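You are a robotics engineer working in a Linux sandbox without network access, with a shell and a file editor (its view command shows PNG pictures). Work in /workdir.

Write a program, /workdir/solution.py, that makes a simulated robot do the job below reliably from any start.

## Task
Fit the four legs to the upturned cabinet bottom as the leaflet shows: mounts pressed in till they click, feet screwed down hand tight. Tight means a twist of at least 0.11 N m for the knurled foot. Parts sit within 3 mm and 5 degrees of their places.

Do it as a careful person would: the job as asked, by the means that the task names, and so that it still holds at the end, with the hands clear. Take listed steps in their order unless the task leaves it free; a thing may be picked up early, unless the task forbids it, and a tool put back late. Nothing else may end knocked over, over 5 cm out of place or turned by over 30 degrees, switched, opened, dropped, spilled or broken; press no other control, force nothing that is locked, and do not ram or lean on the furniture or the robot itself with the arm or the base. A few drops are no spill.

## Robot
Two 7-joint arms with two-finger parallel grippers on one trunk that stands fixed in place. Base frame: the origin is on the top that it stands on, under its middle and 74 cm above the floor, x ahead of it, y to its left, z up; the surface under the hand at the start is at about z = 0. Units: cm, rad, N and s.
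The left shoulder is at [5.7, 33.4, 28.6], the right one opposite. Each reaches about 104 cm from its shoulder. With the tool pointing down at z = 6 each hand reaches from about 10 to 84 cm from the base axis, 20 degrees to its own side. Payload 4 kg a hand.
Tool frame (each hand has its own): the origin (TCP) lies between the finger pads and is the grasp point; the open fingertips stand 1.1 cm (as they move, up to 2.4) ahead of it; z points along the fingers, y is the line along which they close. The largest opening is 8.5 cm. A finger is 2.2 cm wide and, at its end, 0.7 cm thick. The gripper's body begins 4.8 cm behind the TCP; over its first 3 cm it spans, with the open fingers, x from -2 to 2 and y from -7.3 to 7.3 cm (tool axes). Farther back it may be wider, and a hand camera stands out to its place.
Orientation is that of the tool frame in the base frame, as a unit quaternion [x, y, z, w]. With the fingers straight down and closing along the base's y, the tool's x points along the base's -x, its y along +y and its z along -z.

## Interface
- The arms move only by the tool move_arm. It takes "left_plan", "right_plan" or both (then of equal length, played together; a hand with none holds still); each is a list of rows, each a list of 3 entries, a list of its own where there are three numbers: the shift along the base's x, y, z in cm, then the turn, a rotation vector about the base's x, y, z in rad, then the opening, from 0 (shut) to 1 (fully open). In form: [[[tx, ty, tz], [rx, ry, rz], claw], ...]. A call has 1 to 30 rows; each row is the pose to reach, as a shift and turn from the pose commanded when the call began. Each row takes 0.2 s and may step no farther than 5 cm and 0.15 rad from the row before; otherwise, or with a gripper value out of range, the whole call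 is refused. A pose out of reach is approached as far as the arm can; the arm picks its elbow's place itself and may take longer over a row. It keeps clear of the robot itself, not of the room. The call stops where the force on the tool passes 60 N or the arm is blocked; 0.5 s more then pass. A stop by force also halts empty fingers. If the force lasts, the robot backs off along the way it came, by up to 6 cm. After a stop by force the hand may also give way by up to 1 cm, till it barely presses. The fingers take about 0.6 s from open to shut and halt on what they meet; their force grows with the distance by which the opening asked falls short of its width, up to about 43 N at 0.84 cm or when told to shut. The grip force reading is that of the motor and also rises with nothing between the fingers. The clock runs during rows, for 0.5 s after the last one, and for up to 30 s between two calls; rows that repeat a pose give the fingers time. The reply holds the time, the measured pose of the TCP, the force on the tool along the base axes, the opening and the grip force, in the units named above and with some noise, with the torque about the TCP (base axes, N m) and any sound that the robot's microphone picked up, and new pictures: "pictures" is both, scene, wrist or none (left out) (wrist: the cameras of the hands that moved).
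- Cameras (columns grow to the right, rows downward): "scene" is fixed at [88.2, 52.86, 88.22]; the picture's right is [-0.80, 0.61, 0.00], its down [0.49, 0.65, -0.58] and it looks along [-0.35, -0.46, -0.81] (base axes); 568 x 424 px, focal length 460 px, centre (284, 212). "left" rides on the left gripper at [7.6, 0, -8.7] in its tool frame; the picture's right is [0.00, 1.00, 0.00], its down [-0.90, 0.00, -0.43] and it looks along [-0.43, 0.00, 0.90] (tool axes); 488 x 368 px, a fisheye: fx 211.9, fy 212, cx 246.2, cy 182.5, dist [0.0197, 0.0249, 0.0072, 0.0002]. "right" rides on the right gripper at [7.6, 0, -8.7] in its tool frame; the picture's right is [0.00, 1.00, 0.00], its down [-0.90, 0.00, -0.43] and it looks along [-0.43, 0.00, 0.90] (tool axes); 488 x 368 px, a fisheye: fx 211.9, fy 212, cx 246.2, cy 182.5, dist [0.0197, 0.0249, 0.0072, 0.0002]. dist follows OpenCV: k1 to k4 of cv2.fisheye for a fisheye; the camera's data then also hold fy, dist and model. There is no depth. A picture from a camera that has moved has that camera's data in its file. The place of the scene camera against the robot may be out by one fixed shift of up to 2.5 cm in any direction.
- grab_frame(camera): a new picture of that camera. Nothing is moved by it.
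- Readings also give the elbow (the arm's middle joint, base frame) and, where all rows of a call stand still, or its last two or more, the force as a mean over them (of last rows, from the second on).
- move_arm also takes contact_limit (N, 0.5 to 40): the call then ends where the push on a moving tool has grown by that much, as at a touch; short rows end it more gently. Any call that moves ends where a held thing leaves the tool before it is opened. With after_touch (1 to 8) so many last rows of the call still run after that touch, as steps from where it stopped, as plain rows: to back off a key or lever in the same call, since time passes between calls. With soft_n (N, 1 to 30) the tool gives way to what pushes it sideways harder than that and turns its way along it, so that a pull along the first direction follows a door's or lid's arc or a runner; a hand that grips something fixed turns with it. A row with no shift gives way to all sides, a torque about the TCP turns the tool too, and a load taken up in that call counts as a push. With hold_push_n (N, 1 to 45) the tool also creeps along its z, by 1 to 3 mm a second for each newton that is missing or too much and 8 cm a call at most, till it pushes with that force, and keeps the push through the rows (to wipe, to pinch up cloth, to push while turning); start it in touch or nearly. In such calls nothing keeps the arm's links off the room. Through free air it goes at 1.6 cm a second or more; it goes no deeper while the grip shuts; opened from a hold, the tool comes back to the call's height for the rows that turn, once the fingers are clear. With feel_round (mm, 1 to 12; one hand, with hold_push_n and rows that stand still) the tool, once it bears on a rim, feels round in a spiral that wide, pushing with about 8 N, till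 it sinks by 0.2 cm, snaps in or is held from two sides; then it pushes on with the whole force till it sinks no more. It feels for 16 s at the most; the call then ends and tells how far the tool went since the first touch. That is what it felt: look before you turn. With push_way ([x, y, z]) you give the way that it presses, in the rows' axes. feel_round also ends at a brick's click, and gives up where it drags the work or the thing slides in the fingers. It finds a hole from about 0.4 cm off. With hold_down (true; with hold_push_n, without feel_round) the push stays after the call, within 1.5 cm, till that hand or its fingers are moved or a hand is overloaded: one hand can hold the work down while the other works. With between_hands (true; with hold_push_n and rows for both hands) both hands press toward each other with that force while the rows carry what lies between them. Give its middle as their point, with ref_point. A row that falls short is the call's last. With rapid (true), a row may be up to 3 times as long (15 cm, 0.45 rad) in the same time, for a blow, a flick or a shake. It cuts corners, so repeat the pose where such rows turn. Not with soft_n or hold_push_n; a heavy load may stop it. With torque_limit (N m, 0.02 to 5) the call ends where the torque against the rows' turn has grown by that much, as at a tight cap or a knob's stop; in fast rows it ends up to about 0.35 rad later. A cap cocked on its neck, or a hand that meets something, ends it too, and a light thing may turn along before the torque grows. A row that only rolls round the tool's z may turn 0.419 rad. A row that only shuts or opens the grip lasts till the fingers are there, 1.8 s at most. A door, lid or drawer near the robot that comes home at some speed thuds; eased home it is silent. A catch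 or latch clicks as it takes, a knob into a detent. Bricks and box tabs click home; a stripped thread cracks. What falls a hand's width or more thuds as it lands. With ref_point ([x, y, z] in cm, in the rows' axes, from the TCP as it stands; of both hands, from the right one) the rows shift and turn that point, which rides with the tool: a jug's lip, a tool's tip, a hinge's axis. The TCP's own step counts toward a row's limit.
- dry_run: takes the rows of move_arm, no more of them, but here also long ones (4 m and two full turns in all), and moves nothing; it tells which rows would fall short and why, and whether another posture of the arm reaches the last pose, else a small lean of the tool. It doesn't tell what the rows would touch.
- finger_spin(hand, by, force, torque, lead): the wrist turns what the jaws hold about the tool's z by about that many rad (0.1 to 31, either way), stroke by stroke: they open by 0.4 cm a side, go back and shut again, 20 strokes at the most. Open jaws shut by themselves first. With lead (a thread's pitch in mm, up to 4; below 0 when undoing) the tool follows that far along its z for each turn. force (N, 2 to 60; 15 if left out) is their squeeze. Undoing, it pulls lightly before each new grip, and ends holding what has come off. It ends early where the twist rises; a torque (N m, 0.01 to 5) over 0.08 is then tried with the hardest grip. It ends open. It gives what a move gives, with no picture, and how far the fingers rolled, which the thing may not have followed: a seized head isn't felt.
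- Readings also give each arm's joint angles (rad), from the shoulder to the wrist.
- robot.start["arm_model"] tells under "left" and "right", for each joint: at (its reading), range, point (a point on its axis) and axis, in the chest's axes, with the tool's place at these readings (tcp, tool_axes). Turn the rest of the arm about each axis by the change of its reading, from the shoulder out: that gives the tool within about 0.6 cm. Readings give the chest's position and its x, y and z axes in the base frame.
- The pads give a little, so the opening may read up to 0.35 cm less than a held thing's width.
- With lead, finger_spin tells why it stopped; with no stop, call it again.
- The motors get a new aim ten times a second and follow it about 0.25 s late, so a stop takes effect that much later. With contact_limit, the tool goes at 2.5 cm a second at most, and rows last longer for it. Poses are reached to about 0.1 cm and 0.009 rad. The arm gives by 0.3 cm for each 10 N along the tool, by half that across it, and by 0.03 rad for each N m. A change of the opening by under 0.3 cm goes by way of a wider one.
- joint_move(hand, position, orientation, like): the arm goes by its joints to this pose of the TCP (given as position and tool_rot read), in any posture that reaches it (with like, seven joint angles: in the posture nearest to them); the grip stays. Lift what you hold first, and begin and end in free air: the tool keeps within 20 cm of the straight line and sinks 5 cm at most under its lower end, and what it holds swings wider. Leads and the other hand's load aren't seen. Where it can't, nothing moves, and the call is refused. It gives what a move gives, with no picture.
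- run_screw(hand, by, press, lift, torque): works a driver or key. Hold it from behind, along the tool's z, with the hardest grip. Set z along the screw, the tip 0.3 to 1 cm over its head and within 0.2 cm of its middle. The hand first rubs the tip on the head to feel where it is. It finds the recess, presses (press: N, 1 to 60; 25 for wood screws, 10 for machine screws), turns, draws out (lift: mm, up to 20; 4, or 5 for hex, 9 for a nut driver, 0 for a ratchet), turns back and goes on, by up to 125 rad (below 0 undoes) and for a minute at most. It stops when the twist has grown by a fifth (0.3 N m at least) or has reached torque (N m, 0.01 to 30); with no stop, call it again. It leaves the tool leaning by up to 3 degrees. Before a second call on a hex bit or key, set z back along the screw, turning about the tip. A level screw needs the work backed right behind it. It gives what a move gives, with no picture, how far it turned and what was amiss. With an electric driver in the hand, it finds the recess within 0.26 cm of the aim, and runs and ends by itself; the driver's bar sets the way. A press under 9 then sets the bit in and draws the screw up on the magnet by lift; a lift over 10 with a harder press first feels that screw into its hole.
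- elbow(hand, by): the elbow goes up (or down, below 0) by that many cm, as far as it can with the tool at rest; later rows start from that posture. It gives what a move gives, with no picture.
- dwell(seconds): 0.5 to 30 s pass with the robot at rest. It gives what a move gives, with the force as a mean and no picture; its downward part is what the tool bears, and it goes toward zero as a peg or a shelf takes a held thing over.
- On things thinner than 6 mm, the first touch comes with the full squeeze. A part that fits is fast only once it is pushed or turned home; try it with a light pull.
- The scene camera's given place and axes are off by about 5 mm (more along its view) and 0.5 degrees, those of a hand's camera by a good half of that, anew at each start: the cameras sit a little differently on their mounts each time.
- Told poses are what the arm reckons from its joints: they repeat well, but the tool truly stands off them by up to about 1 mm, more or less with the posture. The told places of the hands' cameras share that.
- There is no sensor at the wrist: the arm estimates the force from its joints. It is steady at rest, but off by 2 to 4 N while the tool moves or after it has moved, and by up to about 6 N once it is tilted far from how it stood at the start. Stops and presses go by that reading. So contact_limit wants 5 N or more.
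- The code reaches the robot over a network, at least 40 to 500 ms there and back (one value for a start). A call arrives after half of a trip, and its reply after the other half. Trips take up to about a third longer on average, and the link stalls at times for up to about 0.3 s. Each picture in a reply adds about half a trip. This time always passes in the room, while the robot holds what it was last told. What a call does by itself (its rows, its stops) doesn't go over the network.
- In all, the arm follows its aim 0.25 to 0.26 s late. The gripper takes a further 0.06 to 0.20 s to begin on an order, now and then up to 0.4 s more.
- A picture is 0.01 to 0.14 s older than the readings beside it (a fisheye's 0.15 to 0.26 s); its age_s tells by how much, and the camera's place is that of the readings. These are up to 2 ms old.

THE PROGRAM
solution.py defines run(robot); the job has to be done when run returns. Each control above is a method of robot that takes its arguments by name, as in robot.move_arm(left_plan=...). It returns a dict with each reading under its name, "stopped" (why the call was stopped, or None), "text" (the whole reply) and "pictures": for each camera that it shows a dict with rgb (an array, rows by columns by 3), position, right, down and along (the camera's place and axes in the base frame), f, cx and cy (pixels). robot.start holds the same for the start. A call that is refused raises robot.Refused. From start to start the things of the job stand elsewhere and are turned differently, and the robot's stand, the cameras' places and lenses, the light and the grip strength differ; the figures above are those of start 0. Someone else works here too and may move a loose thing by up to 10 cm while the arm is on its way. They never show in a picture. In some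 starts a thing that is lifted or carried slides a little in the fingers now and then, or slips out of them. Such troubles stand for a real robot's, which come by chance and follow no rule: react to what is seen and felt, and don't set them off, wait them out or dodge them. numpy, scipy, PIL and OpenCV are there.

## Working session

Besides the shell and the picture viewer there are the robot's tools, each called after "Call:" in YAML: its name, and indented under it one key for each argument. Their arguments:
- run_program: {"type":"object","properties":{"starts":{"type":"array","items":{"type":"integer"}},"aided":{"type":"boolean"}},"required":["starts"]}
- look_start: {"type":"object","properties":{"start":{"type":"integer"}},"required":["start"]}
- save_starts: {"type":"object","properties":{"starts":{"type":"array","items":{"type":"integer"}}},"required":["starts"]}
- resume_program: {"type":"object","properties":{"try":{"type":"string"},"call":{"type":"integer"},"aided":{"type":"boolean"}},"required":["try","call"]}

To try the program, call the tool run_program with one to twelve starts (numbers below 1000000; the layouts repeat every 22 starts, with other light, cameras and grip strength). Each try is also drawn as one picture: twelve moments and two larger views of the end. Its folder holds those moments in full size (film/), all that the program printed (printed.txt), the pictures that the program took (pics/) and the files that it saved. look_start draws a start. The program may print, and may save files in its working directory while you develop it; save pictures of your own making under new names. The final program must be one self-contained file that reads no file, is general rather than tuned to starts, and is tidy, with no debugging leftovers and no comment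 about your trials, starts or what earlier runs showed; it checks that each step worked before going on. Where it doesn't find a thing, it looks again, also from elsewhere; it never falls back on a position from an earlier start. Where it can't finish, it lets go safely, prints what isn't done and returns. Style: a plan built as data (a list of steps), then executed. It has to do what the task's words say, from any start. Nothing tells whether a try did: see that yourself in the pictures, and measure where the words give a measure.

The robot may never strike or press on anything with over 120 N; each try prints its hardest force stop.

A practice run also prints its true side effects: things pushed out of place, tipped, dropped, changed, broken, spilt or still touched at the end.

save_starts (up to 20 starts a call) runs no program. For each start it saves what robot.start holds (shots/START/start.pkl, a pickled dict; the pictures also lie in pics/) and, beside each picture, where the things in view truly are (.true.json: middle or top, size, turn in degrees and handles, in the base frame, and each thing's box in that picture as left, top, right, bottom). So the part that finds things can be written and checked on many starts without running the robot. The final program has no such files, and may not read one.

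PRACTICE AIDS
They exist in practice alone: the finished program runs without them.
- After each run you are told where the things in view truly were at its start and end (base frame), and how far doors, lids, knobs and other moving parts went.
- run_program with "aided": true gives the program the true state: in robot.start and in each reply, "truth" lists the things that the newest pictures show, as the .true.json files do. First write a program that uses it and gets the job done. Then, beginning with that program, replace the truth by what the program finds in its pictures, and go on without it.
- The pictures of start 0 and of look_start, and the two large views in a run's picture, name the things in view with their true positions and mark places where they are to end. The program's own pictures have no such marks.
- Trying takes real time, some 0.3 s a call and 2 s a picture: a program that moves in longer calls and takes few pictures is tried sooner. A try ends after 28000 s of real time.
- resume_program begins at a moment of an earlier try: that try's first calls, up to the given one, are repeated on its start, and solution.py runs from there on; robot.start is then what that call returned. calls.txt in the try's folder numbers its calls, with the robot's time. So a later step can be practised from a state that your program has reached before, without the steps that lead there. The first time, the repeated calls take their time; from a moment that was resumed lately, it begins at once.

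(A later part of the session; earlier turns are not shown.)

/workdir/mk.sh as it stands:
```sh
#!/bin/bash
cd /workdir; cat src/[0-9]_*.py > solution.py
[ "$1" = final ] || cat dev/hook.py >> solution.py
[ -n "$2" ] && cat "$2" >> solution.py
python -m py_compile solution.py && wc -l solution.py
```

```bash
cd /workdir && ./mk.sh
```

```text
1410 solution.py
```

Call:
run_program:
  starts: [100,102,103,104,105,106,107,108,109,110,112,113]
  aided: true

```text
start 100: the program ran to its end; ended at 1291 s after 476 calls; force stops 0; side effects: none; picture: runs/016_start100/film.png
truly, at the start (base frame, cm): cabinet leg middle [63.2, 31.8, 5.2], turned -51.0 degrees; cabinet leg middle [43.1, 35.7, 5.2], turned -20.0 degrees; cabinet leg middle [37.6, 30.6, 5.2], turned 103.0 degrees; cabinet leg middle [69.3, 16.4, 5.2], turned 99.0 degrees; leg mount middle [31.5, -37.6, 2.0], turned 96.0 degrees; leg mount middle [70.2, -44.4, 2.4], turned 53.0 degrees; leg mount middle [73.5, -33.2, 2.4], turned 84.0 degrees; leg mount middle [54.4, -32.0, 3.1], turned 106.0 degrees; knurled foot middle [45.7, -39.1, 2.9], turned -162.0 degrees; knurled foot middle [60.3, -45.7, 2.9], turned 16.0 degrees; knurled foot middle [35.0, 22.1, 2.0], turned 8.0 degrees; knurled foot middle [53.3, 31.2, 2.9], turned 90.0 degrees; cabinet bottom panel middle [53.0, -7.0, 1.8], turned 90.0 degrees; leg job board middle [53.5, -7.0, 1.9], turned 90.0 degrees; leg leaflet middle [22.2, -6.2, 13.3], turned 92.0 degrees
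truly, at the end (base frame, cm): cabinet leg middle [62.2, 4.2, 7.5], turned -93.0 degrees; cabinet leg middle [43.8, 4.2, 7.5], turned -2.0 degrees; cabinet leg middle [43.8, -18.2, 7.5], turned 88.0 degrees; cabinet leg middle [62.2, -18.2, 7.5], turned 88.0 degrees; leg mount middle [43.8, -18.2, 3.5], turned 90.0 degrees; leg mount middle [43.8, 4.2, 3.5], turned 90.0 degrees; leg mount middle [62.2, 4.2, 3.5], turned -90.0 degrees; leg mount middle [62.2, -18.2, 3.5], turned 90.0 degrees; knurled foot middle [62.2, -18.2, 11.1], turned 177.0 degrees; knurled foot middle [43.8, -18.2, 11.1], turned -43.0 degrees; knurled foot middle [43.8, 4.2, 11.1], turned -21.0 degrees; knurled foot middle [62.2, 4.2, 11.1], turned 106.0 degrees; crew t-shirt middle [41.9, -66.7, 4.6], its own corners (two of the hem, then the upper outer ends) [[28.6, -67.1, 0.6], [42.7, -65.2, 0.5], [32.4, -76.9, 0.8], [33.9, -61.2, 0.5]], the middle of its top edge [55.2, -69.9, 1.3], 14% lying open; washing tray middle [28.0, -68.5, 2.5], turned 90.0 degrees; crew t-shirt middle [14.1, -70.3, 4.6], its own corners (two of the hem, then the upper outer ends) [[27.3, -70.0, 0.6], [13.3, -71.8, 0.5], [23.6, -60.1, 0.8], [22.1, -75.9, 0.5]], the middle of its top edge [0.8, -67.1, 1.3], 14% lying open
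Foot 1 is down and bore a twist of 0.27 N m.
Foot 2 is down and bore a twist of 0.23 N m.
Foot 3 is down and bore a twist of 0.16 N m.
Foot 4 is down and bore a twist of 0.23 N m.
All four legs are fitted.

start 102: the program crashed; ended at 974 s after 379 calls; force stops 0; side effects: none; picture: runs/016_start102/film.png
truly, at the start (base frame, cm): cabinet leg middle [65.5, 23.5, 5.2], turned 110.0 degrees; cabinet leg middle [67.6, 35.3, 4.3], turned -77.0 degrees; cabinet leg middle [52.0, 26.2, 5.2], turned 7.0 degrees; cabinet leg middle [42.3, 40.4, 5.2], turned 25.0 degrees; leg mount middle [65.2, -27.7, 2.9], turned 87.0 degrees; leg mount middle [68.9, -38.1, 2.4], turned 92.0 degrees; leg mount middle [45.9, -27.0, 3.1], turned 180.0 degrees; leg mount middle [55.6, -42.2, 2.9], turned -60.0 degrees; knurled foot middle [35.5, -27.0, 3.1], turned 90.0 degrees; knurled foot middle [26.1, -27.7, 2.0], turned 94.0 degrees; knurled foot middle [45.1, 22.0, 2.9], turned 166.0 degrees; knurled foot middle [32.7, 24.5, 2.9], turned 148.0 degrees; cabinet bottom panel middle [48.0, -2.0, 1.8], turned 90.0 degrees; leg job board middle [48.5, -2.0, 1.9], turned 90.0 degrees; leg leaflet middle [20.2, -2.0, 13.3], turned 90.0 degrees
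truly, at the end (base frame, cm): cabinet leg middle [57.2, -13.2, 7.5], turned 87.0 degrees; cabinet leg middle [38.8, 9.2, 7.5], turned -90.0 degrees; cabinet leg middle [57.2, 9.2, 7.5], turned -3.0 degrees; cabinet leg middle [38.8, -13.2, 7.5], turned -1.0 degrees; leg mount middle [57.2, -13.2, 3.5], turned 90.0 degrees; leg mount middle [38.8, 9.2, 3.5], turned -90.0 degrees; leg mount middle [57.2, 9.2, 3.5], turned 90.0 degrees; leg mount middle [38.8, -13.2, 3.5], turned -90.0 degrees; knurled foot middle [57.2, -13.2, 11.1], turned 118.0 degrees; knurled foot middle [17.1, -27.5, 2.0], turned 92.0 degrees; knurled foot middle [57.2, 9.2, 11.1], turned 120.0 degrees; knurled foot middle [32.7, 24.5, 2.9], turned 148.0 degrees; leg leaflet middle [20.2, -2.0, 13.3], turned 90.0 degrees; crew t-shirt middle [36.9, -61.7, 4.6], its own corners (two of the hem, then the upper outer ends) [[23.6, -62.1, 0.6], [37.7, -60.2, 0.5], [27.4, -71.9, 0.8], [28.9, -56.2, 0.5]], the middle of its top edge [50.2, -64.9, 1.3], 14% lying open; washing tray middle [23.0, -63.5, 2.5], turned 90.0 degrees; leg job board middle [48.5, -2.0, 1.9], turned 90.0 degrees
Foot 1 is down and bore a twist of 0.16 N m.
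Foot 2 is down and bore a twist of 0.18 N m.
put on foot 3: the foot is no longer where it was
Traceback (most recent call last):
  File "solution.py", line 1406, in run
    try: _run(_Proxy(robot))
         ~~~~^^^^^^^^^^^^^^^
  File "solution.py", line 1328, in run
    if not attempt(job, words, step) and not any(attempt(job, words, mend, step) for _ in range(5)):
                                             ~~~^^^^^^^^^^^^^^^^^^^^^^^^^^^^^^^^^^^^^^^^^^^^^^^^^^^
  File "solution.py", line 1328, in <genexpr>
    if not attempt(job, words, step) and not any(attempt(job, words, mend, step) for _ in range(5)):
                                                 ~~~~~~~^^^^^^^^^^^^^^^^^^^^^^^^
  File "solution.py", line 1316, in attempt
    action(job, *arguments)
    ~~~~~~^^^^^^^^^^^^^^^^^
  File "solution.py", line 1367, in g
    r = f(*a, **k)
  File "solution.py", line 1298, in recover
    self.survey()
    ~~~~~~~~~~~^^
  File "solution.py", line 1367, in g
    r = f(*a, **k)
  File "solution.py", line 997, in survey
    self.find_panel()
    ~~~~~~~~~~~~~~~^^
  File "solution.py", line 975, in find_panel
    panel, quality = find_panel(self.look_round(hand, bench.panel[:2, 3], looks))
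                     ~~~~~~~~~~^^^^^^^^^^^^^^^^^^^^^^^^^^^^^^^^^^^^^^^^^^^^^^^^^^
  File "solution.py", line 417, in find_panel
    return find_outline(views, lambda view: np.log(view.light + 10), PANEL_OUTLINE,
  File "solution.py", line 409, in find_outline
    match = sum(cv2.filter2D(slopes[..., k], -1, kernel[..., k], borderType=cv2.BORDER_CONSTANT) for k in (0, 1))
  File "solution.py", line 409, in <genexpr>
    match = sum(cv2.filter2D(slopes[..., k], -1, kernel[..., k], borderType=cv2.BORDER_CONSTANT) for k in (0, 1))
                             ~~~~~~^^^^^^^^
IndexError: invalid index to scalar variable.

start 103: the program ran to its end; ended at 1174 s after 439 calls; force stops 0; side effects: none; picture: runs/016_start103/film.png
truly, at the start (base frame, cm): cabinet leg middle [38.5, 35.9, 5.2], turned 157.0 degrees; cabinet leg middle [48.4, 45.7, 5.2], turned 178.0 degrees; cabinet leg middle [72.6, 16.7, 4.3], turned -155.0 degrees; cabinet leg middle [58.2, 32.7, 5.2], turned -31.0 degrees; leg mount middle [62.7, -22.0, 3.1], turned -180.0 degrees; leg mount middle [67.9, -39.7, 2.4], turned 53.0 degrees; leg mount middle [50.9, -22.0, 3.1], turned -180.0 degrees; leg mount middle [47.7, -32.5, 3.1], turned 93.0 degrees; knurled foot middle [31.6, -31.6, 2.0], turned -32.0 degrees; knurled foot middle [34.2, -23.0, 2.0], turned 88.0 degrees; knurled foot middle [68.6, 30.9, 2.9], turned -132.0 degrees; knurled foot middle [55.3, 44.4, 2.9], turned -49.0 degrees; cabinet bottom panel middle [53.0, 3.0, 1.8], turned 90.0 degrees; leg job board middle [53.5, 3.0, 1.9], turned 90.0 degrees; leg leaflet middle [22.4, 4.8, 13.3], turned 96.0 degrees
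truly, at the end (base frame, cm): cabinet leg middle [43.8, -8.2, 7.5], turned 177.0 degrees; cabinet leg middle [43.8, 14.2, 7.5], turned 178.0 degrees; cabinet leg middle [62.2, -8.2, 7.5], turned 178.0 degrees; cabinet leg middle [62.2, 14.2, 7.5], turned -2.0 degrees; leg mount middle [62.2, -8.2, 3.5], turned 90.0 degrees; leg mount middle [43.8, 14.2, 3.5], turned 90.0 degrees; leg mount middle [62.2, 14.2, 3.5], turned 90.0 degrees; leg mount middle [43.8, -8.2, 3.5], turned 89.0 degrees; knurled foot middle [43.8, -8.2, 11.1], turned 17.0 degrees; knurled foot middle [62.2, -8.2, 11.1], turned 133.0 degrees; knurled foot middle [62.2, 14.2, 11.1], turned 178.0 degrees; knurled foot middle [43.8, 14.2, 11.1], turned -36.0 degrees; crew t-shirt middle [41.9, -56.7, 4.6], its own corners (two of the hem, then the upper outer ends) [[28.6, -57.1, 0.6], [42.7, -55.2, 0.5], [32.4, -66.9, 0.8], [33.9, -51.2, 0.5]], the middle of its top edge [55.2, -59.9, 1.3], 14% lying open; washing tray middle [28.0, -58.5, 2.5], turned 90.0 degrees; crew t-shirt middle [14.1, -60.3, 4.6], its own corners (two of the hem, then the upper outer ends) [[27.4, -59.9, 0.6], [13.3, -61.8, 0.5], [23.6, -50.1, 0.8], [22.1, -65.8, 0.5]], the middle of its top edge [0.8, -57.1, 1.3], 14% lying open
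Foot 1 is down and bore a twist of 0.22 N m.
Foot 2 is down and bore a twist of 0.26 N m.
Foot 3 is down and bore a twist of 0.19 N m.
Foot 4 is down and bore a twist of 0.18 N m.
All four legs are fitted.

start 104: the program ran to its end; ended at 336 s after 194 calls; force stops 0; side effects: none; picture: runs/016_start104/film.png
truly, at the start (base frame, cm): cabinet leg middle [37.2, 35.5, 5.2], turned -62.0 degrees; cabinet leg middle [69.1, 36.7, 5.2], turned 115.0 degrees; cabinet leg middle [48.0, 44.0, 5.2], turned -109.0 degrees; cabinet leg middle [52.8, 31.4, 5.2], turned -52.0 degrees; leg mount middle [60.8, -21.6, 3.1], turned 74.0 degrees; leg mount middle [70.6, -30.7, 2.4], turned -74.0 degrees; leg mount middle [50.9, -22.0, 3.1], turned 180.0 degrees; leg mount middle [49.2, -37.6, 2.9], turned -33.0 degrees; knurled foot middle [39.4, -37.3, 2.9], turned -84.0 degrees; knurled foot middle [32.1, -22.8, 2.0], turned -108.0 degrees; knurled foot middle [41.2, 27.5, 3.0], turned 88.0 degrees; knurled foot middle [57.1, 45.7, 2.9], turned -92.0 degrees; cabinet bottom panel middle [53.0, 3.0, 1.8], turned 90.0 degrees; leg job board middle [53.5, 3.0, 1.9], turned 90.0 degrees; leg leaflet middle [23.1, 5.1, 13.3], turned 91.0 degrees
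truly, at the end (base frame, cm): cabinet leg middle [37.2, 35.5, 5.2], turned -62.0 degrees; cabinet leg middle [69.1, 36.7, 5.2], turned 115.0 degrees; cabinet leg middle [48.0, 44.0, 5.2], turned -109.0 degrees; cabinet leg middle [53.1, 10.9, 7.0], turned -65.0 degrees; leg mount middle [62.2, -8.2, 3.5], turned 90.0 degrees; leg mount middle [43.8, 14.2, 3.5], turned -90.0 degrees; leg mount middle [62.2, 14.2, 3.5], turned 90.0 degrees; leg mount middle [43.8, -8.2, 3.5], turned -90.0 degrees; knurled foot middle [39.4, -37.3, 2.9], turned -84.0 degrees; knurled foot middle [32.1, -22.8, 2.0], turned -108.0 degrees; knurled foot middle [41.2, 27.5, 3.0], turned 88.0 degrees; knurled foot middle [57.1, 45.7, 2.9], turned -92.0 degrees; cabinet bottom panel middle [53.0, 3.0, 1.8], turned 90.0 degrees; leg job board middle [53.5, 3.0, 1.9], turned 90.0 degrees; crew t-shirt middle [41.9, -56.7, 4.6], its own corners (two of the hem, then the upper outer ends) [[28.6, -57.1, 0.6], [42.7, -55.2, 0.5], [32.4, -66.9, 0.8], [33.9, -51.2, 0.5]], the middle of its top edge [55.2, -59.9, 1.3], 14% lying open; leg leaflet middle [23.1, 5.1, 13.3], turned 91.0 degrees
put in leg 1: there is no way to bring the leg to its station
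put in leg 1: the left hand has no clear way
put in leg 1: the left hand has no clear way
put in leg 1: the left hand has no clear way
put in leg 1: the left hand has no clear way
put in leg 1: the left hand has no clear way
let go: the left hand has no clear way
Not done: put in leg 1; put in leg 2; put in leg 3; put in leg 4; put on foot 1; screw down foot 1; put on foot 2; screw down foot 2; put on foot 3; screw down foot 3; put on foot 4; screw down foot 4; take the hands away

start 105: the program ran to its end; ended at 1322 s after 489 calls; force stops 0; side effects: none; picture: runs/016_start105/film.png
truly, at the start (base frame, cm): cabinet leg middle [29.5, 26.0, 4.3], turned -96.0 degrees; cabinet leg middle [64.3, 21.6, 5.2], turned -176.0 degrees; cabinet leg middle [48.5, 27.8, 5.2], turned 83.0 degrees; cabinet leg middle [45.3, 40.7, 5.2], turned -54.0 degrees; leg mount middle [46.8, -28.0, 3.1], turned 105.0 degrees; leg mount middle [67.3, -32.5, 2.0], turned 77.0 degrees; leg mount middle [58.1, -43.1, 2.9], turned -56.0 degrees; leg mount middle [45.9, -36.5, 3.1], turned 180.0 degrees; knurled foot middle [27.7, -28.8, 2.0], turned -71.0 degrees; knurled foot middle [35.9, -43.6, 2.9], turned -163.0 degrees; knurled foot middle [36.6, 20.9, 3.0], turned 86.0 degrees; knurled foot middle [57.4, 39.8, 2.9], turned 150.0 degrees; cabinet bottom panel middle [48.0, -2.0, 1.8], turned 90.0 degrees; leg job board middle [48.5, -2.0, 1.9], turned 90.0 degrees; leg leaflet middle [18.8, -0.1, 13.3], turned 88.0 degrees
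truly, at the end (base frame, cm): cabinet leg middle [38.8, -13.2, 7.5], turned 178.0 degrees; cabinet leg middle [57.2, -13.2, 7.5], turned 177.0 degrees; cabinet leg middle [57.2, 9.2, 7.5], turned 88.0 degrees; cabinet leg middle [38.8, 9.2, 7.5], turned -93.0 degrees; leg mount middle [57.2, -13.2, 3.5], turned 89.0 degrees; leg mount middle [57.2, 9.2, 3.5], turned 90.0 degrees; leg mount middle [38.8, 9.2, 3.5], turned -90.0 degrees; leg mount middle [38.8, -13.2, 3.5], turned 90.0 degrees; knurled foot middle [57.2, -13.2, 11.1], turned -27.0 degrees; knurled foot middle [38.8, -13.2, 11.1], turned -173.0 degrees; knurled foot middle [57.2, 9.2, 11.2], turned 31.0 degrees; knurled foot middle [38.8, 9.2, 11.1], turned 144.0 degrees; crew t-shirt middle [36.9, -61.7, 4.6], its own corners (two of the hem, then the upper outer ends) [[23.6, -62.1, 0.6], [37.7, -60.2, 0.5], [27.4, -71.9, 0.8], [28.9, -56.2, 0.5]], the middle of its top edge [50.2, -64.9, 1.3], 14% lying open; washing tray middle [23.0, -63.5, 2.5], turned 90.0 degrees
Foot 1 is down and bore a twist of 0.17 N m.
Foot 2 is down and bore a twist of 0.18 N m.
Foot 3 is down and bore a twist of 0.25 N m.
Foot 4 is down and bore a twist of 0.15 N m.
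All four legs are fitted.

start 106: the program ran to its end; ended at 817 s after 522 calls; force stops 0; side effects: none; picture: runs/016_start106/film.png
truly, at the start (base frame, cm): cabinet leg middle [67.6, 9.4, 4.3], turned 67.0 degrees; cabinet leg middle [53.8, 41.0, 5.2], turned 56.0 degrees; cabinet leg middle [23.2, 23.0, 1.6], turned 92.0 degrees; cabinet leg middle [46.2, 41.1, 5.2], turned 127.0 degrees; leg mount middle [57.7, -27.0, 3.1], turned 180.0 degrees; leg mount middle [59.2, -32.8, 2.8], turned 0.0 degrees; leg mount middle [45.9, -27.0, 3.1], turned 180.0 degrees; leg mount middle [59.9, -46.2, 2.4], turned -117.0 degrees; knurled foot middle [29.0, -34.2, 2.0], turned 15.0 degrees; knurled foot middle [38.1, -42.9, 2.9], turned -10.0 degrees; knurled foot middle [45.6, 24.3, 2.9], turned -177.0 degrees; knurled foot middle [38.4, 41.0, 2.9], turned 75.0 degrees; cabinet bottom panel middle [48.0, -2.0, 1.8], turned 90.0 degrees; leg job board middle [48.5, -2.0, 1.9], turned 90.0 degrees; leg leaflet middle [18.3, -3.5, 13.3], turned 94.0 degrees; crew t-shirt middle [36.9, -61.7, 4.6], its own corners (two of the hem, then the upper outer ends) [[23.6, -62.1, 0.6], [37.7, -60.2, 0.5], [27.4, -71.9, 0.8], [28.9, -56.2, 0.5]], the middle of its top edge [50.2, -64.9, 1.3], 14% lying open
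truly, at the end (base frame, cm): cabinet leg middle [57.2, -13.2, 7.5], turned 89.0 degrees; cabinet leg middle [57.2, 9.2, 7.5], turned 92.0 degrees; cabinet leg middle [23.2, 23.0, 1.6], turned 92.0 degrees; cabinet leg middle [38.8, -13.2, 7.5], turned 90.0 degrees; leg mount middle [57.2, -13.2, 3.5], turned 90.0 degrees; leg mount middle [38.8, -13.2, 3.5], turned -90.0 degrees; leg mount middle [57.2, 9.2, 3.5], turned 90.0 degrees; leg mount middle [38.8, 9.2, 3.5], turned -90.0 degrees; knurled foot middle [29.0, -34.2, 2.0], turned 15.0 degrees; knurled foot middle [38.1, -42.9, 2.9], turned -10.0 degrees; knurled foot middle [45.6, 24.3, 2.9], turned -177.0 degrees; knurled foot middle [38.4, 41.0, 2.9], turned 75.0 degrees; crew t-shirt middle [36.9, -61.7, 4.6], its own corners (two of the hem, then the upper outer ends) [[23.6, -62.1, 0.6], [37.7, -60.2, 0.5], [27.4, -71.9, 0.8], [28.9, -56.2, 0.5]], the middle of its top edge [50.2, -64.9, 1.3], 14% lying open; washing tray middle [23.0, -63.5, 2.5], turned 90.0 degrees
put in leg 4: there is no way to take hold of a leg
put in leg 4: there is no way to take hold of a leg
put in leg 4: there is no way to take hold of a leg
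put in leg 4: there is no way to take hold of a leg
put in leg 4: there is no way to take hold of a leg
put in leg 4: there is no way to take hold of a leg
Not done: put in leg 4; put on foot 1; screw down foot 1; put on foot 2; screw down foot 2; put on foot 3; screw down foot 3; put on foot 4; screw down foot 4; take the hands away

start 107: the program ran to its end; ended at 1502 s after 589 calls; force stops 0; side effects: none; picture: runs/016_start107/film.png
truly, at the start (base frame, cm): cabinet leg middle [68.0, 43.3, 5.2], turned 15.0 degrees; cabinet leg middle [53.4, 42.0, 5.2], turned -85.0 degrees; cabinet leg middle [70.1, 34.4, 5.2], turned -132.0 degrees; cabinet leg middle [73.7, 19.1, 4.3], turned 141.0 degrees; leg mount middle [64.7, -40.1, 2.4], turned 142.0 degrees; leg mount middle [62.5, -27.0, 2.9], turned 165.0 degrees; leg mount middle [30.8, -32.8, 2.0], turned 134.0 degrees; leg mount middle [50.9, -31.5, 3.1], turned 180.0 degrees; knurled foot middle [67.2, -18.6, 2.9], turned 176.0 degrees; knurled foot middle [43.9, -22.3, 3.0], turned -126.0 degrees; knurled foot middle [45.2, 31.7, 2.9], turned 106.0 degrees; knurled foot middle [34.6, 29.9, 1.9], turned 74.0 degrees; cabinet bottom panel middle [53.0, 3.0, 1.8], turned 90.0 degrees; leg job board middle [53.5, 3.0, 1.9], turned 90.0 degrees; leg leaflet middle [21.0, -2.1, 13.3], turned 98.0 degrees
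truly, at the end (base frame, cm): cabinet leg middle [43.8, 14.2, 7.5], turned -2.0 degrees; cabinet leg middle [43.8, -8.2, 7.5], turned -92.0 degrees; cabinet leg middle [62.2, 14.2, 7.5], turned 177.0 degrees; cabinet leg middle [62.2, -8.2, 7.5], turned 87.0 degrees; leg mount middle [43.8, 14.2, 3.5], turned 90.0 degrees; leg mount middle [62.2, -8.2, 3.5], turned 90.0 degrees; leg mount middle [43.8, -8.2, 3.5], turned 90.0 degrees; leg mount middle [62.2, 14.2, 3.5], turned -91.0 degrees; knurled foot middle [62.2, -8.2, 11.1], turned 150.0 degrees; knurled foot middle [43.8, -8.2, 11.1], turned -85.0 degrees; knurled foot middle [62.2, 14.2, 11.1], turned 161.0 degrees; knurled foot middle [43.8, 14.2, 11.1], turned 170.0 degrees; crew t-shirt middle [41.9, -56.7, 4.6], its own corners (two of the hem, then the upper outer ends) [[28.6, -57.1, 0.6], [42.7, -55.2, 0.5], [32.4, -66.9, 0.8], [33.9, -51.2, 0.5]], the middle of its top edge [55.2, -59.9, 1.3], 14% lying open; washing tray middle [28.0, -58.5, 2.5], turned 90.0 degrees; crew t-shirt middle [14.1, -60.3, 4.6], its own corners (two of the hem, then the upper outer ends) [[27.4, -59.9, 0.6], [13.3, -61.8, 0.5], [23.6, -50.1, 0.8], [22.1, -65.8, 0.5]], the middle of its top edge [0.8, -57.1, 1.3], 14% lying open
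press in mount 2: there is no way to bring the mount to its station
Foot 1 is down and bore a twist of 0.30 N m.
Foot 2 is down and bore a twist of 0.17 N m.
Foot 3 is down and bore a twist of 0.17 N m.
Foot 4 is down and bore a twist of 0.21 N m.
All four legs are fitted.

start 108: the program ran to its end; ended at 1486 s after 632 calls; force stops 0; side effects: none; picture: runs/016_start108/film.png
truly, at the start (base frame, cm): cabinet leg middle [60.4, 31.8, 5.2], turned 137.0 degrees; cabinet leg middle [58.0, 44.4, 5.2], turned -140.0 degrees; cabinet leg middle [70.2, 34.5, 5.2], turned 96.0 degrees; cabinet leg middle [68.7, 44.5, 5.2], turned -5.0 degrees; leg mount middle [71.1, -23.3, 2.4], turned -66.0 degrees; leg mount middle [62.7, -31.5, 3.1], turned -180.0 degrees; leg mount middle [53.5, -21.9, 3.1], turned 122.0 degrees; leg mount middle [50.9, -31.5, 3.1], turned -180.0 degrees; knurled foot middle [30.7, -24.6, 2.0], turned -118.0 degrees; knurled foot middle [32.8, -35.7, 2.0], turned -93.0 degrees; knurled foot middle [40.9, 45.5, 2.9], turned 167.0 degrees; knurled foot middle [41.6, 36.2, 3.0], turned -11.0 degrees; leg leaflet middle [21.1, 3.4, 13.3], turned 97.0 degrees; cabinet bottom panel middle [53.0, 3.0, 1.8], turned 90.0 degrees; leg job board middle [53.5, 3.0, 1.9], turned 90.0 degrees
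truly, at the end (base frame, cm): cabinet leg middle [62.2, -8.2, 7.5], turned 87.0 degrees; cabinet leg middle [43.8, -8.2, 7.5], turned 177.0 degrees; cabinet leg middle [62.2, 14.2, 7.5], turned 88.0 degrees; cabinet leg middle [43.8, 14.2, 7.5], turned -3.0 degrees; leg mount middle [62.2, 14.2, 3.5], turned 90.0 degrees; leg mount middle [43.8, 14.2, 3.5], turned 90.0 degrees; leg mount middle [62.2, -8.2, 3.5], turned 89.0 degrees; leg mount middle [43.8, -8.2, 3.5], turned 90.0 degrees; knurled foot middle [62.2, -8.2, 11.1], turned -58.0 degrees; knurled foot middle [43.8, -8.2, 11.1], turned -58.0 degrees; knurled foot middle [43.8, 14.2, 11.1], turned 143.0 degrees; knurled foot middle [62.2, 14.2, 11.2], turned -55.0 degrees; crew t-shirt middle [41.9, -56.7, 4.6], its own corners (two of the hem, then the upper outer ends) [[28.6, -57.1, 0.6], [42.7, -55.2, 0.5], [32.4, -66.9, 0.8], [33.9, -51.2, 0.5]], the middle of its top edge [55.2, -59.9, 1.3], 14% lying open; washing tray middle [28.0, -58.5, 2.5], turned 90.0 degrees; crew t-shirt middle [14.1, -60.3, 4.6], its own corners (two of the hem, then the upper outer ends) [[27.4, -59.9, 0.6], [13.3, -61.8, 0.5], [23.6, -50.1, 0.8], [22.1, -65.8, 0.5]], the middle of its top edge [0.8, -57.1, 1.3], 14% lying open
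press in mount 2: there is no way to bring the mount to its station
put in leg 1: there is no way to bring the leg to its station
Foot 1 is down and bore a twist of 0.20 N m.
Foot 2 is down and bore a twist of 0.25 N m.
Foot 3 is down and bore a twist of 0.28 N m.
Foot 4 is down and bore a twist of 0.29 N m.
All four legs are fitted.

start 109: the program ran to its end; ended at 1254 s after 465 calls; force stops 0; side effects: none; picture: runs/016_start109/film.png
truly, at the start (base frame, cm): cabinet leg middle [67.4, 27.1, 4.3], turned 123.0 degrees; cabinet leg middle [58.5, 26.6, 5.2], turned -133.0 degrees; cabinet leg middle [65.3, 4.5, 5.2], turned -156.0 degrees; cabinet leg middle [45.4, 39.7, 5.2], turned -108.0 degrees; leg mount middle [47.3, -40.7, 2.8], turned 15.0 degrees; leg mount middle [65.3, -28.9, 2.4], turned 24.0 degrees; leg mount middle [45.9, -27.0, 3.1], turned 180.0 degrees; leg mount middle [61.4, -45.3, 2.4], turned 87.0 degrees; knurled foot middle [26.2, -34.2, 2.0], turned -119.0 degrees; knurled foot middle [35.5, -36.5, 3.1], turned 90.0 degrees; knurled foot middle [31.9, 32.7, 2.9], turned -79.0 degrees; knurled foot middle [32.5, 24.0, 2.9], turned 21.0 degrees; cabinet bottom panel middle [48.0, -2.0, 1.8], turned 90.0 degrees; leg job board middle [48.5, -2.0, 1.9], turned 90.0 degrees; leg leaflet middle [18.2, -2.8, 13.3], turned 93.0 degrees
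truly, at the end (base frame, cm): cabinet leg middle [38.8, -13.2, 7.5], turned 87.0 degrees; cabinet leg middle [57.2, 9.2, 7.5], turned 177.0 degrees; cabinet leg middle [57.2, -13.2, 7.5], turned 178.0 degrees; cabinet leg middle [38.8, 9.2, 7.5], turned -92.0 degrees; leg mount middle [38.8, -13.2, 3.5], turned -90.0 degrees; leg mount middle [57.2, -13.2, 3.5], turned -90.0 degrees; leg mount middle [57.2, 9.2, 3.5], turned 90.0 degrees; leg mount middle [38.8, 9.2, 3.5], turned 90.0 degrees; knurled foot middle [38.8, -13.2, 11.1], turned -92.0 degrees; knurled foot middle [57.2, -13.2, 11.1], turned 111.0 degrees; knurled foot middle [38.8, 9.2, 11.1], turned -109.0 degrees; knurled foot middle [57.2, 9.2, 11.1], turned 21.0 degrees; crew t-shirt middle [36.9, -61.7, 4.6], its own corners (two of the hem, then the upper outer ends) [[23.6, -62.1, 0.6], [37.7, -60.2, 0.5], [27.4, -71.9, 0.8], [28.9, -56.2, 0.5]], the middle of its top edge [50.2, -64.9, 1.3], 14% lying open; washing tray middle [23.0, -63.5, 2.5], turned 90.0 degrees
Foot 1 is down and bore a twist of 0.16 N m.
Foot 2 is down and bore a twist of 0.16 N m.
Foot 3 is down and bore a twist of 0.25 N m.
Foot 4 is down and bore a twist of 0.15 N m.
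All four legs are fitted.

start 110: the program ran to its end; ended at 1426 s after 492 calls; force stops 0; side effects: none; picture: runs/016_start110/film.png
truly, at the start (base frame, cm): cabinet leg middle [37.4, 31.0, 5.2], turned 36.0 degrees; cabinet leg middle [63.3, 30.8, 5.2], turned 87.0 degrees; cabinet leg middle [68.6, 23.7, 5.2], turned 92.0 degrees; cabinet leg middle [47.0, 46.4, 5.2], turned 87.0 degrees; leg mount middle [71.0, -23.1, 2.0], turned -89.0 degrees; leg mount middle [69.9, -33.5, 2.9], turned 85.0 degrees; leg mount middle [54.1, -27.4, 2.8], turned -12.0 degrees; leg mount middle [51.4, -37.9, 2.9], turned 1.0 degrees; knurled foot middle [40.5, -22.0, 3.1], turned 90.0 degrees; knurled foot middle [33.9, -26.8, 2.0], turned 0.0 degrees; knurled foot middle [51.0, 38.9, 2.9], turned -39.0 degrees; knurled foot middle [36.7, 41.5, 2.9], turned -62.0 degrees; cabinet bottom panel middle [53.0, 3.0, 1.8], turned 90.0 degrees; leg job board middle [53.5, 3.0, 1.9], turned 90.0 degrees; leg leaflet middle [20.5, 4.2, 13.3], turned 89.0 degrees
truly, at the end (base frame, cm): cabinet leg middle [43.8, -8.2, 7.5], turned -3.0 degrees; cabinet leg middle [62.2, 14.2, 7.5], turned 87.0 degrees; cabinet leg middle [62.2, -8.2, 7.5], turned 87.0 degrees; cabinet leg middle [43.8, 14.2, 7.5], turned 88.0 degrees; leg mount middle [62.2, -8.2, 3.5], turned -91.0 degrees; leg mount middle [43.8, 14.2, 3.5], turned 90.0 degrees; leg mount middle [62.2, 14.2, 3.5], turned -90.0 degrees; leg mount middle [43.8, -8.2, 3.5], turned -91.0 degrees; knurled foot middle [62.2, -8.2, 11.1], turned 107.0 degrees; knurled foot middle [43.8, -8.2, 11.1], turned 19.0 degrees; knurled foot middle [62.2, 14.2, 11.1], turned -59.0 degrees; knurled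 foot middle [43.8, 14.2, 11.1], turned -91.0 degrees; crew t-shirt middle [41.9, -56.7, 4.6], its own corners (two of the hem, then the upper outer ends) [[28.6, -57.1, 0.6], [42.7, -55.2, 0.5], [32.4, -66.9, 0.8], [33.9, -51.2, 0.5]], the middle of its top edge [55.2, -59.9, 1.3], 14% lying open; washing tray middle [28.0, -58.5, 2.5], turned 90.0 degrees; crew t-shirt middle [14.1, -60.3, 4.6], its own corners (two of the hem, then the upper outer ends) [[27.4, -59.9, 0.6], [13.3, -61.8, 0.5], [23.6, -50.1, 0.8], [22.1, -65.8, 0.5]], the middle of its top edge [0.8, -57.1, 1.3], 14% lying open
Foot 1 is down and bore a twist of 0.23 N m.
Foot 2 is down and bore a twist of 0.20 N m.
Foot 3 is down and bore a twist of 0.21 N m.
Foot 4 is down and bore a twist of 0.17 N m.
All four legs are fitted.

start 112: the program ran to its end; ended at 767 s after 506 calls; force stops 0; side effects: none; picture: runs/016_start112/film.png
truly, at the start (base frame, cm): cabinet leg middle [68.9, 19.8, 5.2], turned -109.0 degrees; cabinet leg middle [68.5, 34.6, 5.2], turned 92.0 degrees; cabinet leg middle [28.4, 31.8, 1.6], turned 80.0 degrees; cabinet leg middle [42.5, 39.3, 5.2], turned 150.0 degrees; leg mount middle [71.3, -11.0, 2.0], turned -89.0 degrees; leg mount middle [66.2, -36.7, 3.1], turned -54.0 degrees; leg mount middle [50.9, -27.0, 3.1], turned 180.0 degrees; leg mount middle [48.8, -35.8, 3.1], turned -70.0 degrees; knurled foot middle [40.5, -27.0, 3.1], turned 90.0 degrees; knurled foot middle [37.1, -36.6, 3.0], turned -152.0 degrees; knurled foot middle [58.6, 31.7, 2.9], turned -83.0 degrees; knurled foot middle [46.8, 28.0, 3.0], turned 33.0 degrees; leg leaflet middle [24.7, -3.7, 13.3], turned 90.0 degrees; cabinet bottom panel middle [53.0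, -2.0, 1.8], turned 90.0 degrees; leg job board middle [53.5, -2.0, 1.9], turned 90.0 degrees
truly, at the end (base frame, cm): cabinet leg middle [62.2, -13.3, 7.5], turned -90.0 degrees; cabinet leg middle [62.2, 9.2, 7.5], turned 90.0 degrees; cabinet leg middle [28.4, 31.8, 1.6], turned 80.0 degrees; cabinet leg middle [43.8, -13.2, 7.5], turned 180.0 degrees; leg mount middle [62.2, -13.2, 3.5], turned -90.0 degrees; leg mount middle [43.8, 9.2, 3.5], turned -89.0 degrees; leg mount middle [62.2, 9.2, 3.5], turned 90.0 degrees; leg mount middle [43.8, -13.2, 3.5], turned -90.0 degrees; knurled foot middle [40.5, -27.0, 3.1], turned 90.0 degrees; knurled foot middle [37.1, -36.6, 3.0], turned -152.0 degrees; knurled foot middle [58.6, 31.7, 2.9], turned -83.0 degrees; knurled foot middle [46.8, 28.0, 3.0], turned 33.0 degrees; crew t-shirt middle [41.9, -61.7, 4.6], its own corners (two of the hem, then the upper outer ends) [[28.6, -62.1, 0.6], [42.7, -60.2, 0.5], [32.4, -71.9, 0.8], [33.9, -56.2, 0.5]], the middle of its top edge [55.2, -64.9, 1.3], 14% lying open; washing tray middle [28.0, -63.5, 2.5], turned 90.0 degrees; crew t-shirt middle [14.1, -65.3, 4.6], its own corners (two of the hem, then the upper outer ends) [[27.3, -65.0, 0.6], [13.3, -66.8, 0.5], [23.6, -55.1, 0.8], [22.1, -70.9, 0.5]], the middle of its top edge [0.8, -62.1, 1.3], 14% lying open
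put in leg 4: there is no way to take hold of a leg
put in leg 4: there is no way to take hold of a leg
put in leg 4: there is no way to take hold of a leg
put in leg 4: there is no way to take hold of a leg
put in leg 4: there is no way to take hold of a leg
put in leg 4: there is no way to take hold of a leg
Not done: put in leg 4; put on foot 1; screw down foot 1; put on foot 2; screw down foot 2; put on foot 3; screw down foot 3; put on foot 4; screw down foot 4; take the hands away

start 113: the program crashed; ended at 1117 s after 425 calls; force stops 0; side effects: none; picture: runs/016_start113/film.png
truly, at the start (base frame, cm): cabinet leg middle [73.3, 3.4, 4.3], turned 83.0 degrees; cabinet leg middle [70.2, 20.7, 5.2], turned 39.0 degrees; cabinet leg middle [70.3, 29.9, 5.2], turned 45.0 degrees; cabinet leg middle [38.9, 30.2, 5.2], turned 144.0 degrees; leg mount middle [71.7, -27.0, 2.2], turned -73.0 degrees; leg mount middle [62.7, -40.1, 2.8], turned -175.0 degrees; leg mount middle [61.4, -27.7, 3.1], turned 85.0 degrees; leg mount middle [50.9, -36.5, 3.1], turned 180.0 degrees; knurled foot middle [33.5, -27.7, 1.9], turned -136.0 degrees; knurled foot middle [34.4, -40.9, 2.0], turned -54.0 degrees; knurled foot middle [43.3, 39.4, 2.9], turned -25.0 degrees; knurled foot middle [52.2, 39.8, 2.9], turned -117.0 degrees; leg leaflet middle [25.2, -2.0, 13.3], turned 90.0 degrees; cabinet bottom panel middle [53.0, -2.0, 1.8], turned 90.0 degrees; leg job board middle [53.5, -2.0, 1.9], turned 90.0 degrees; crew t-shirt middle [41.9, -61.7, 4.6], its own corners (two of the hem, then the upper outer ends) [[28.6, -62.1, 0.6], [42.7, -60.2, 0.5], [32.4, -71.9, 0.8], [33.9, -56.2, 0.5]], the middle of its top edge [55.2, -64.9, 1.3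], 14% lying open
truly, at the end (base frame, cm): cabinet leg middle [62.2, -13.2, 7.5], turned 87.0 degrees; cabinet leg middle [62.2, 9.2, 7.5], turned -2.0 degrees; cabinet leg middle [43.8, 9.2, 7.5], turned 0.0 degrees; cabinet leg middle [43.8, -13.2, 7.5], turned 178.0 degrees; leg mount middle [62.2, 9.2, 3.5], turned 90.0 degrees; leg mount middle [43.8, 9.2, 3.5], turned 90.0 degrees; leg mount middle [62.2, -13.2, 3.5], turned 89.0 degrees; leg mount middle [43.8, -13.2, 3.5], turned 90.0 degrees; knurled foot middle [33.5, -27.7, 1.9], turned -136.0 degrees; knurled foot middle [62.2, -13.2, 11.1], turned -51.0 degrees; knurled foot middle [43.8, -13.2, 11.1], turned -35.0 degrees; knurled foot middle [62.2, 9.2, 11.1], turned -123.0 degrees; cabinet bottom panel middle [53.0, -2.0, 1.8], turned 90.0 degrees; leg leaflet middle [25.2, -2.0, 13.3], turned 90.0 degrees; leg job board middle [53.5, -2.0, 1.9], turned 90.0 degrees
Foot 1 is down and bore a twist of 0.36 N m.
Foot 2 is down and bore a twist of 0.18 N m.
Foot 3 is down and bore a twist of 0.27 N m.
put on foot 4: there is no way to take hold of a foot
Traceback (most recent call last):
  File "solution.py", line 1406, in run
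    try: _run(_Proxy(robot))
         ~~~~^^^^^^^^^^^^^^^
  File "solution.py", line 1328, in run
    if not attempt(job, words, step) and not any(attempt(job, words, mend, step) for _ in range(5)):
                                             ~~~^^^^^^^^^^^^^^^^^^^^^^^^^^^^^^^^^^^^^^^^^^^^^^^^^^^
  File "solution.py", line 1328, in <genexpr>
    if not attempt(job, words, step) and not any(attempt(job, words, mend, step) for _ in range(5)):
                                                 ~~~~~~~^^^^^^^^^^^^^^^^^^^^^^^^
  File "solution.py", line 1316, in attempt
    action(job, *arguments)
    ~~~~~~^^^^^^^^^^^^^^^^^
  File "solution.py", line 1367, in g
    r = f(*a, **k)
  File "solution.py", line 1298, in recover
    self.survey()
    ~~~~~~~~~~~^^
  File "solution.py", line 1367, in g
    r = f(*a, **k)
  File "solution.py", line 997, in survey
    self.find_panel()
    ~~~~~~~~~~~~~~~^^
  File "solution.py", line 975, in find_panel
    panel, quality = find_panel(self.look_round(hand, bench.panel[:2, 3], looks))
                     ~~~~~~~~~~^^^^^^^^^^^^^^^^^^^^^^^^^^^^^^^^^^^^^^^^^^^^^^^^^^
  File "solution.py", line 417, in find_panel
    return find_outline(views, lambda view: np.log(view.light + 10), PANEL_OUTLINE,
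  File "solution.py", line 409, in find_outline
    match = sum(cv2.filter2D(slopes[..., k], -1, kernel[..., k], borderType=cv2.BORDER_CONSTANT) for k in (0, 1))
  File "solution.py", line 409, in <genexpr>
    match = sum(cv2.filter2D(slopes[..., k], -1, kernel[..., k], borderType=cv2.BORDER_CONSTANT) for k in (0, 1))
                             ~~~~~~^^^^^^^^
IndexError: invalid index to scalar variable.
```

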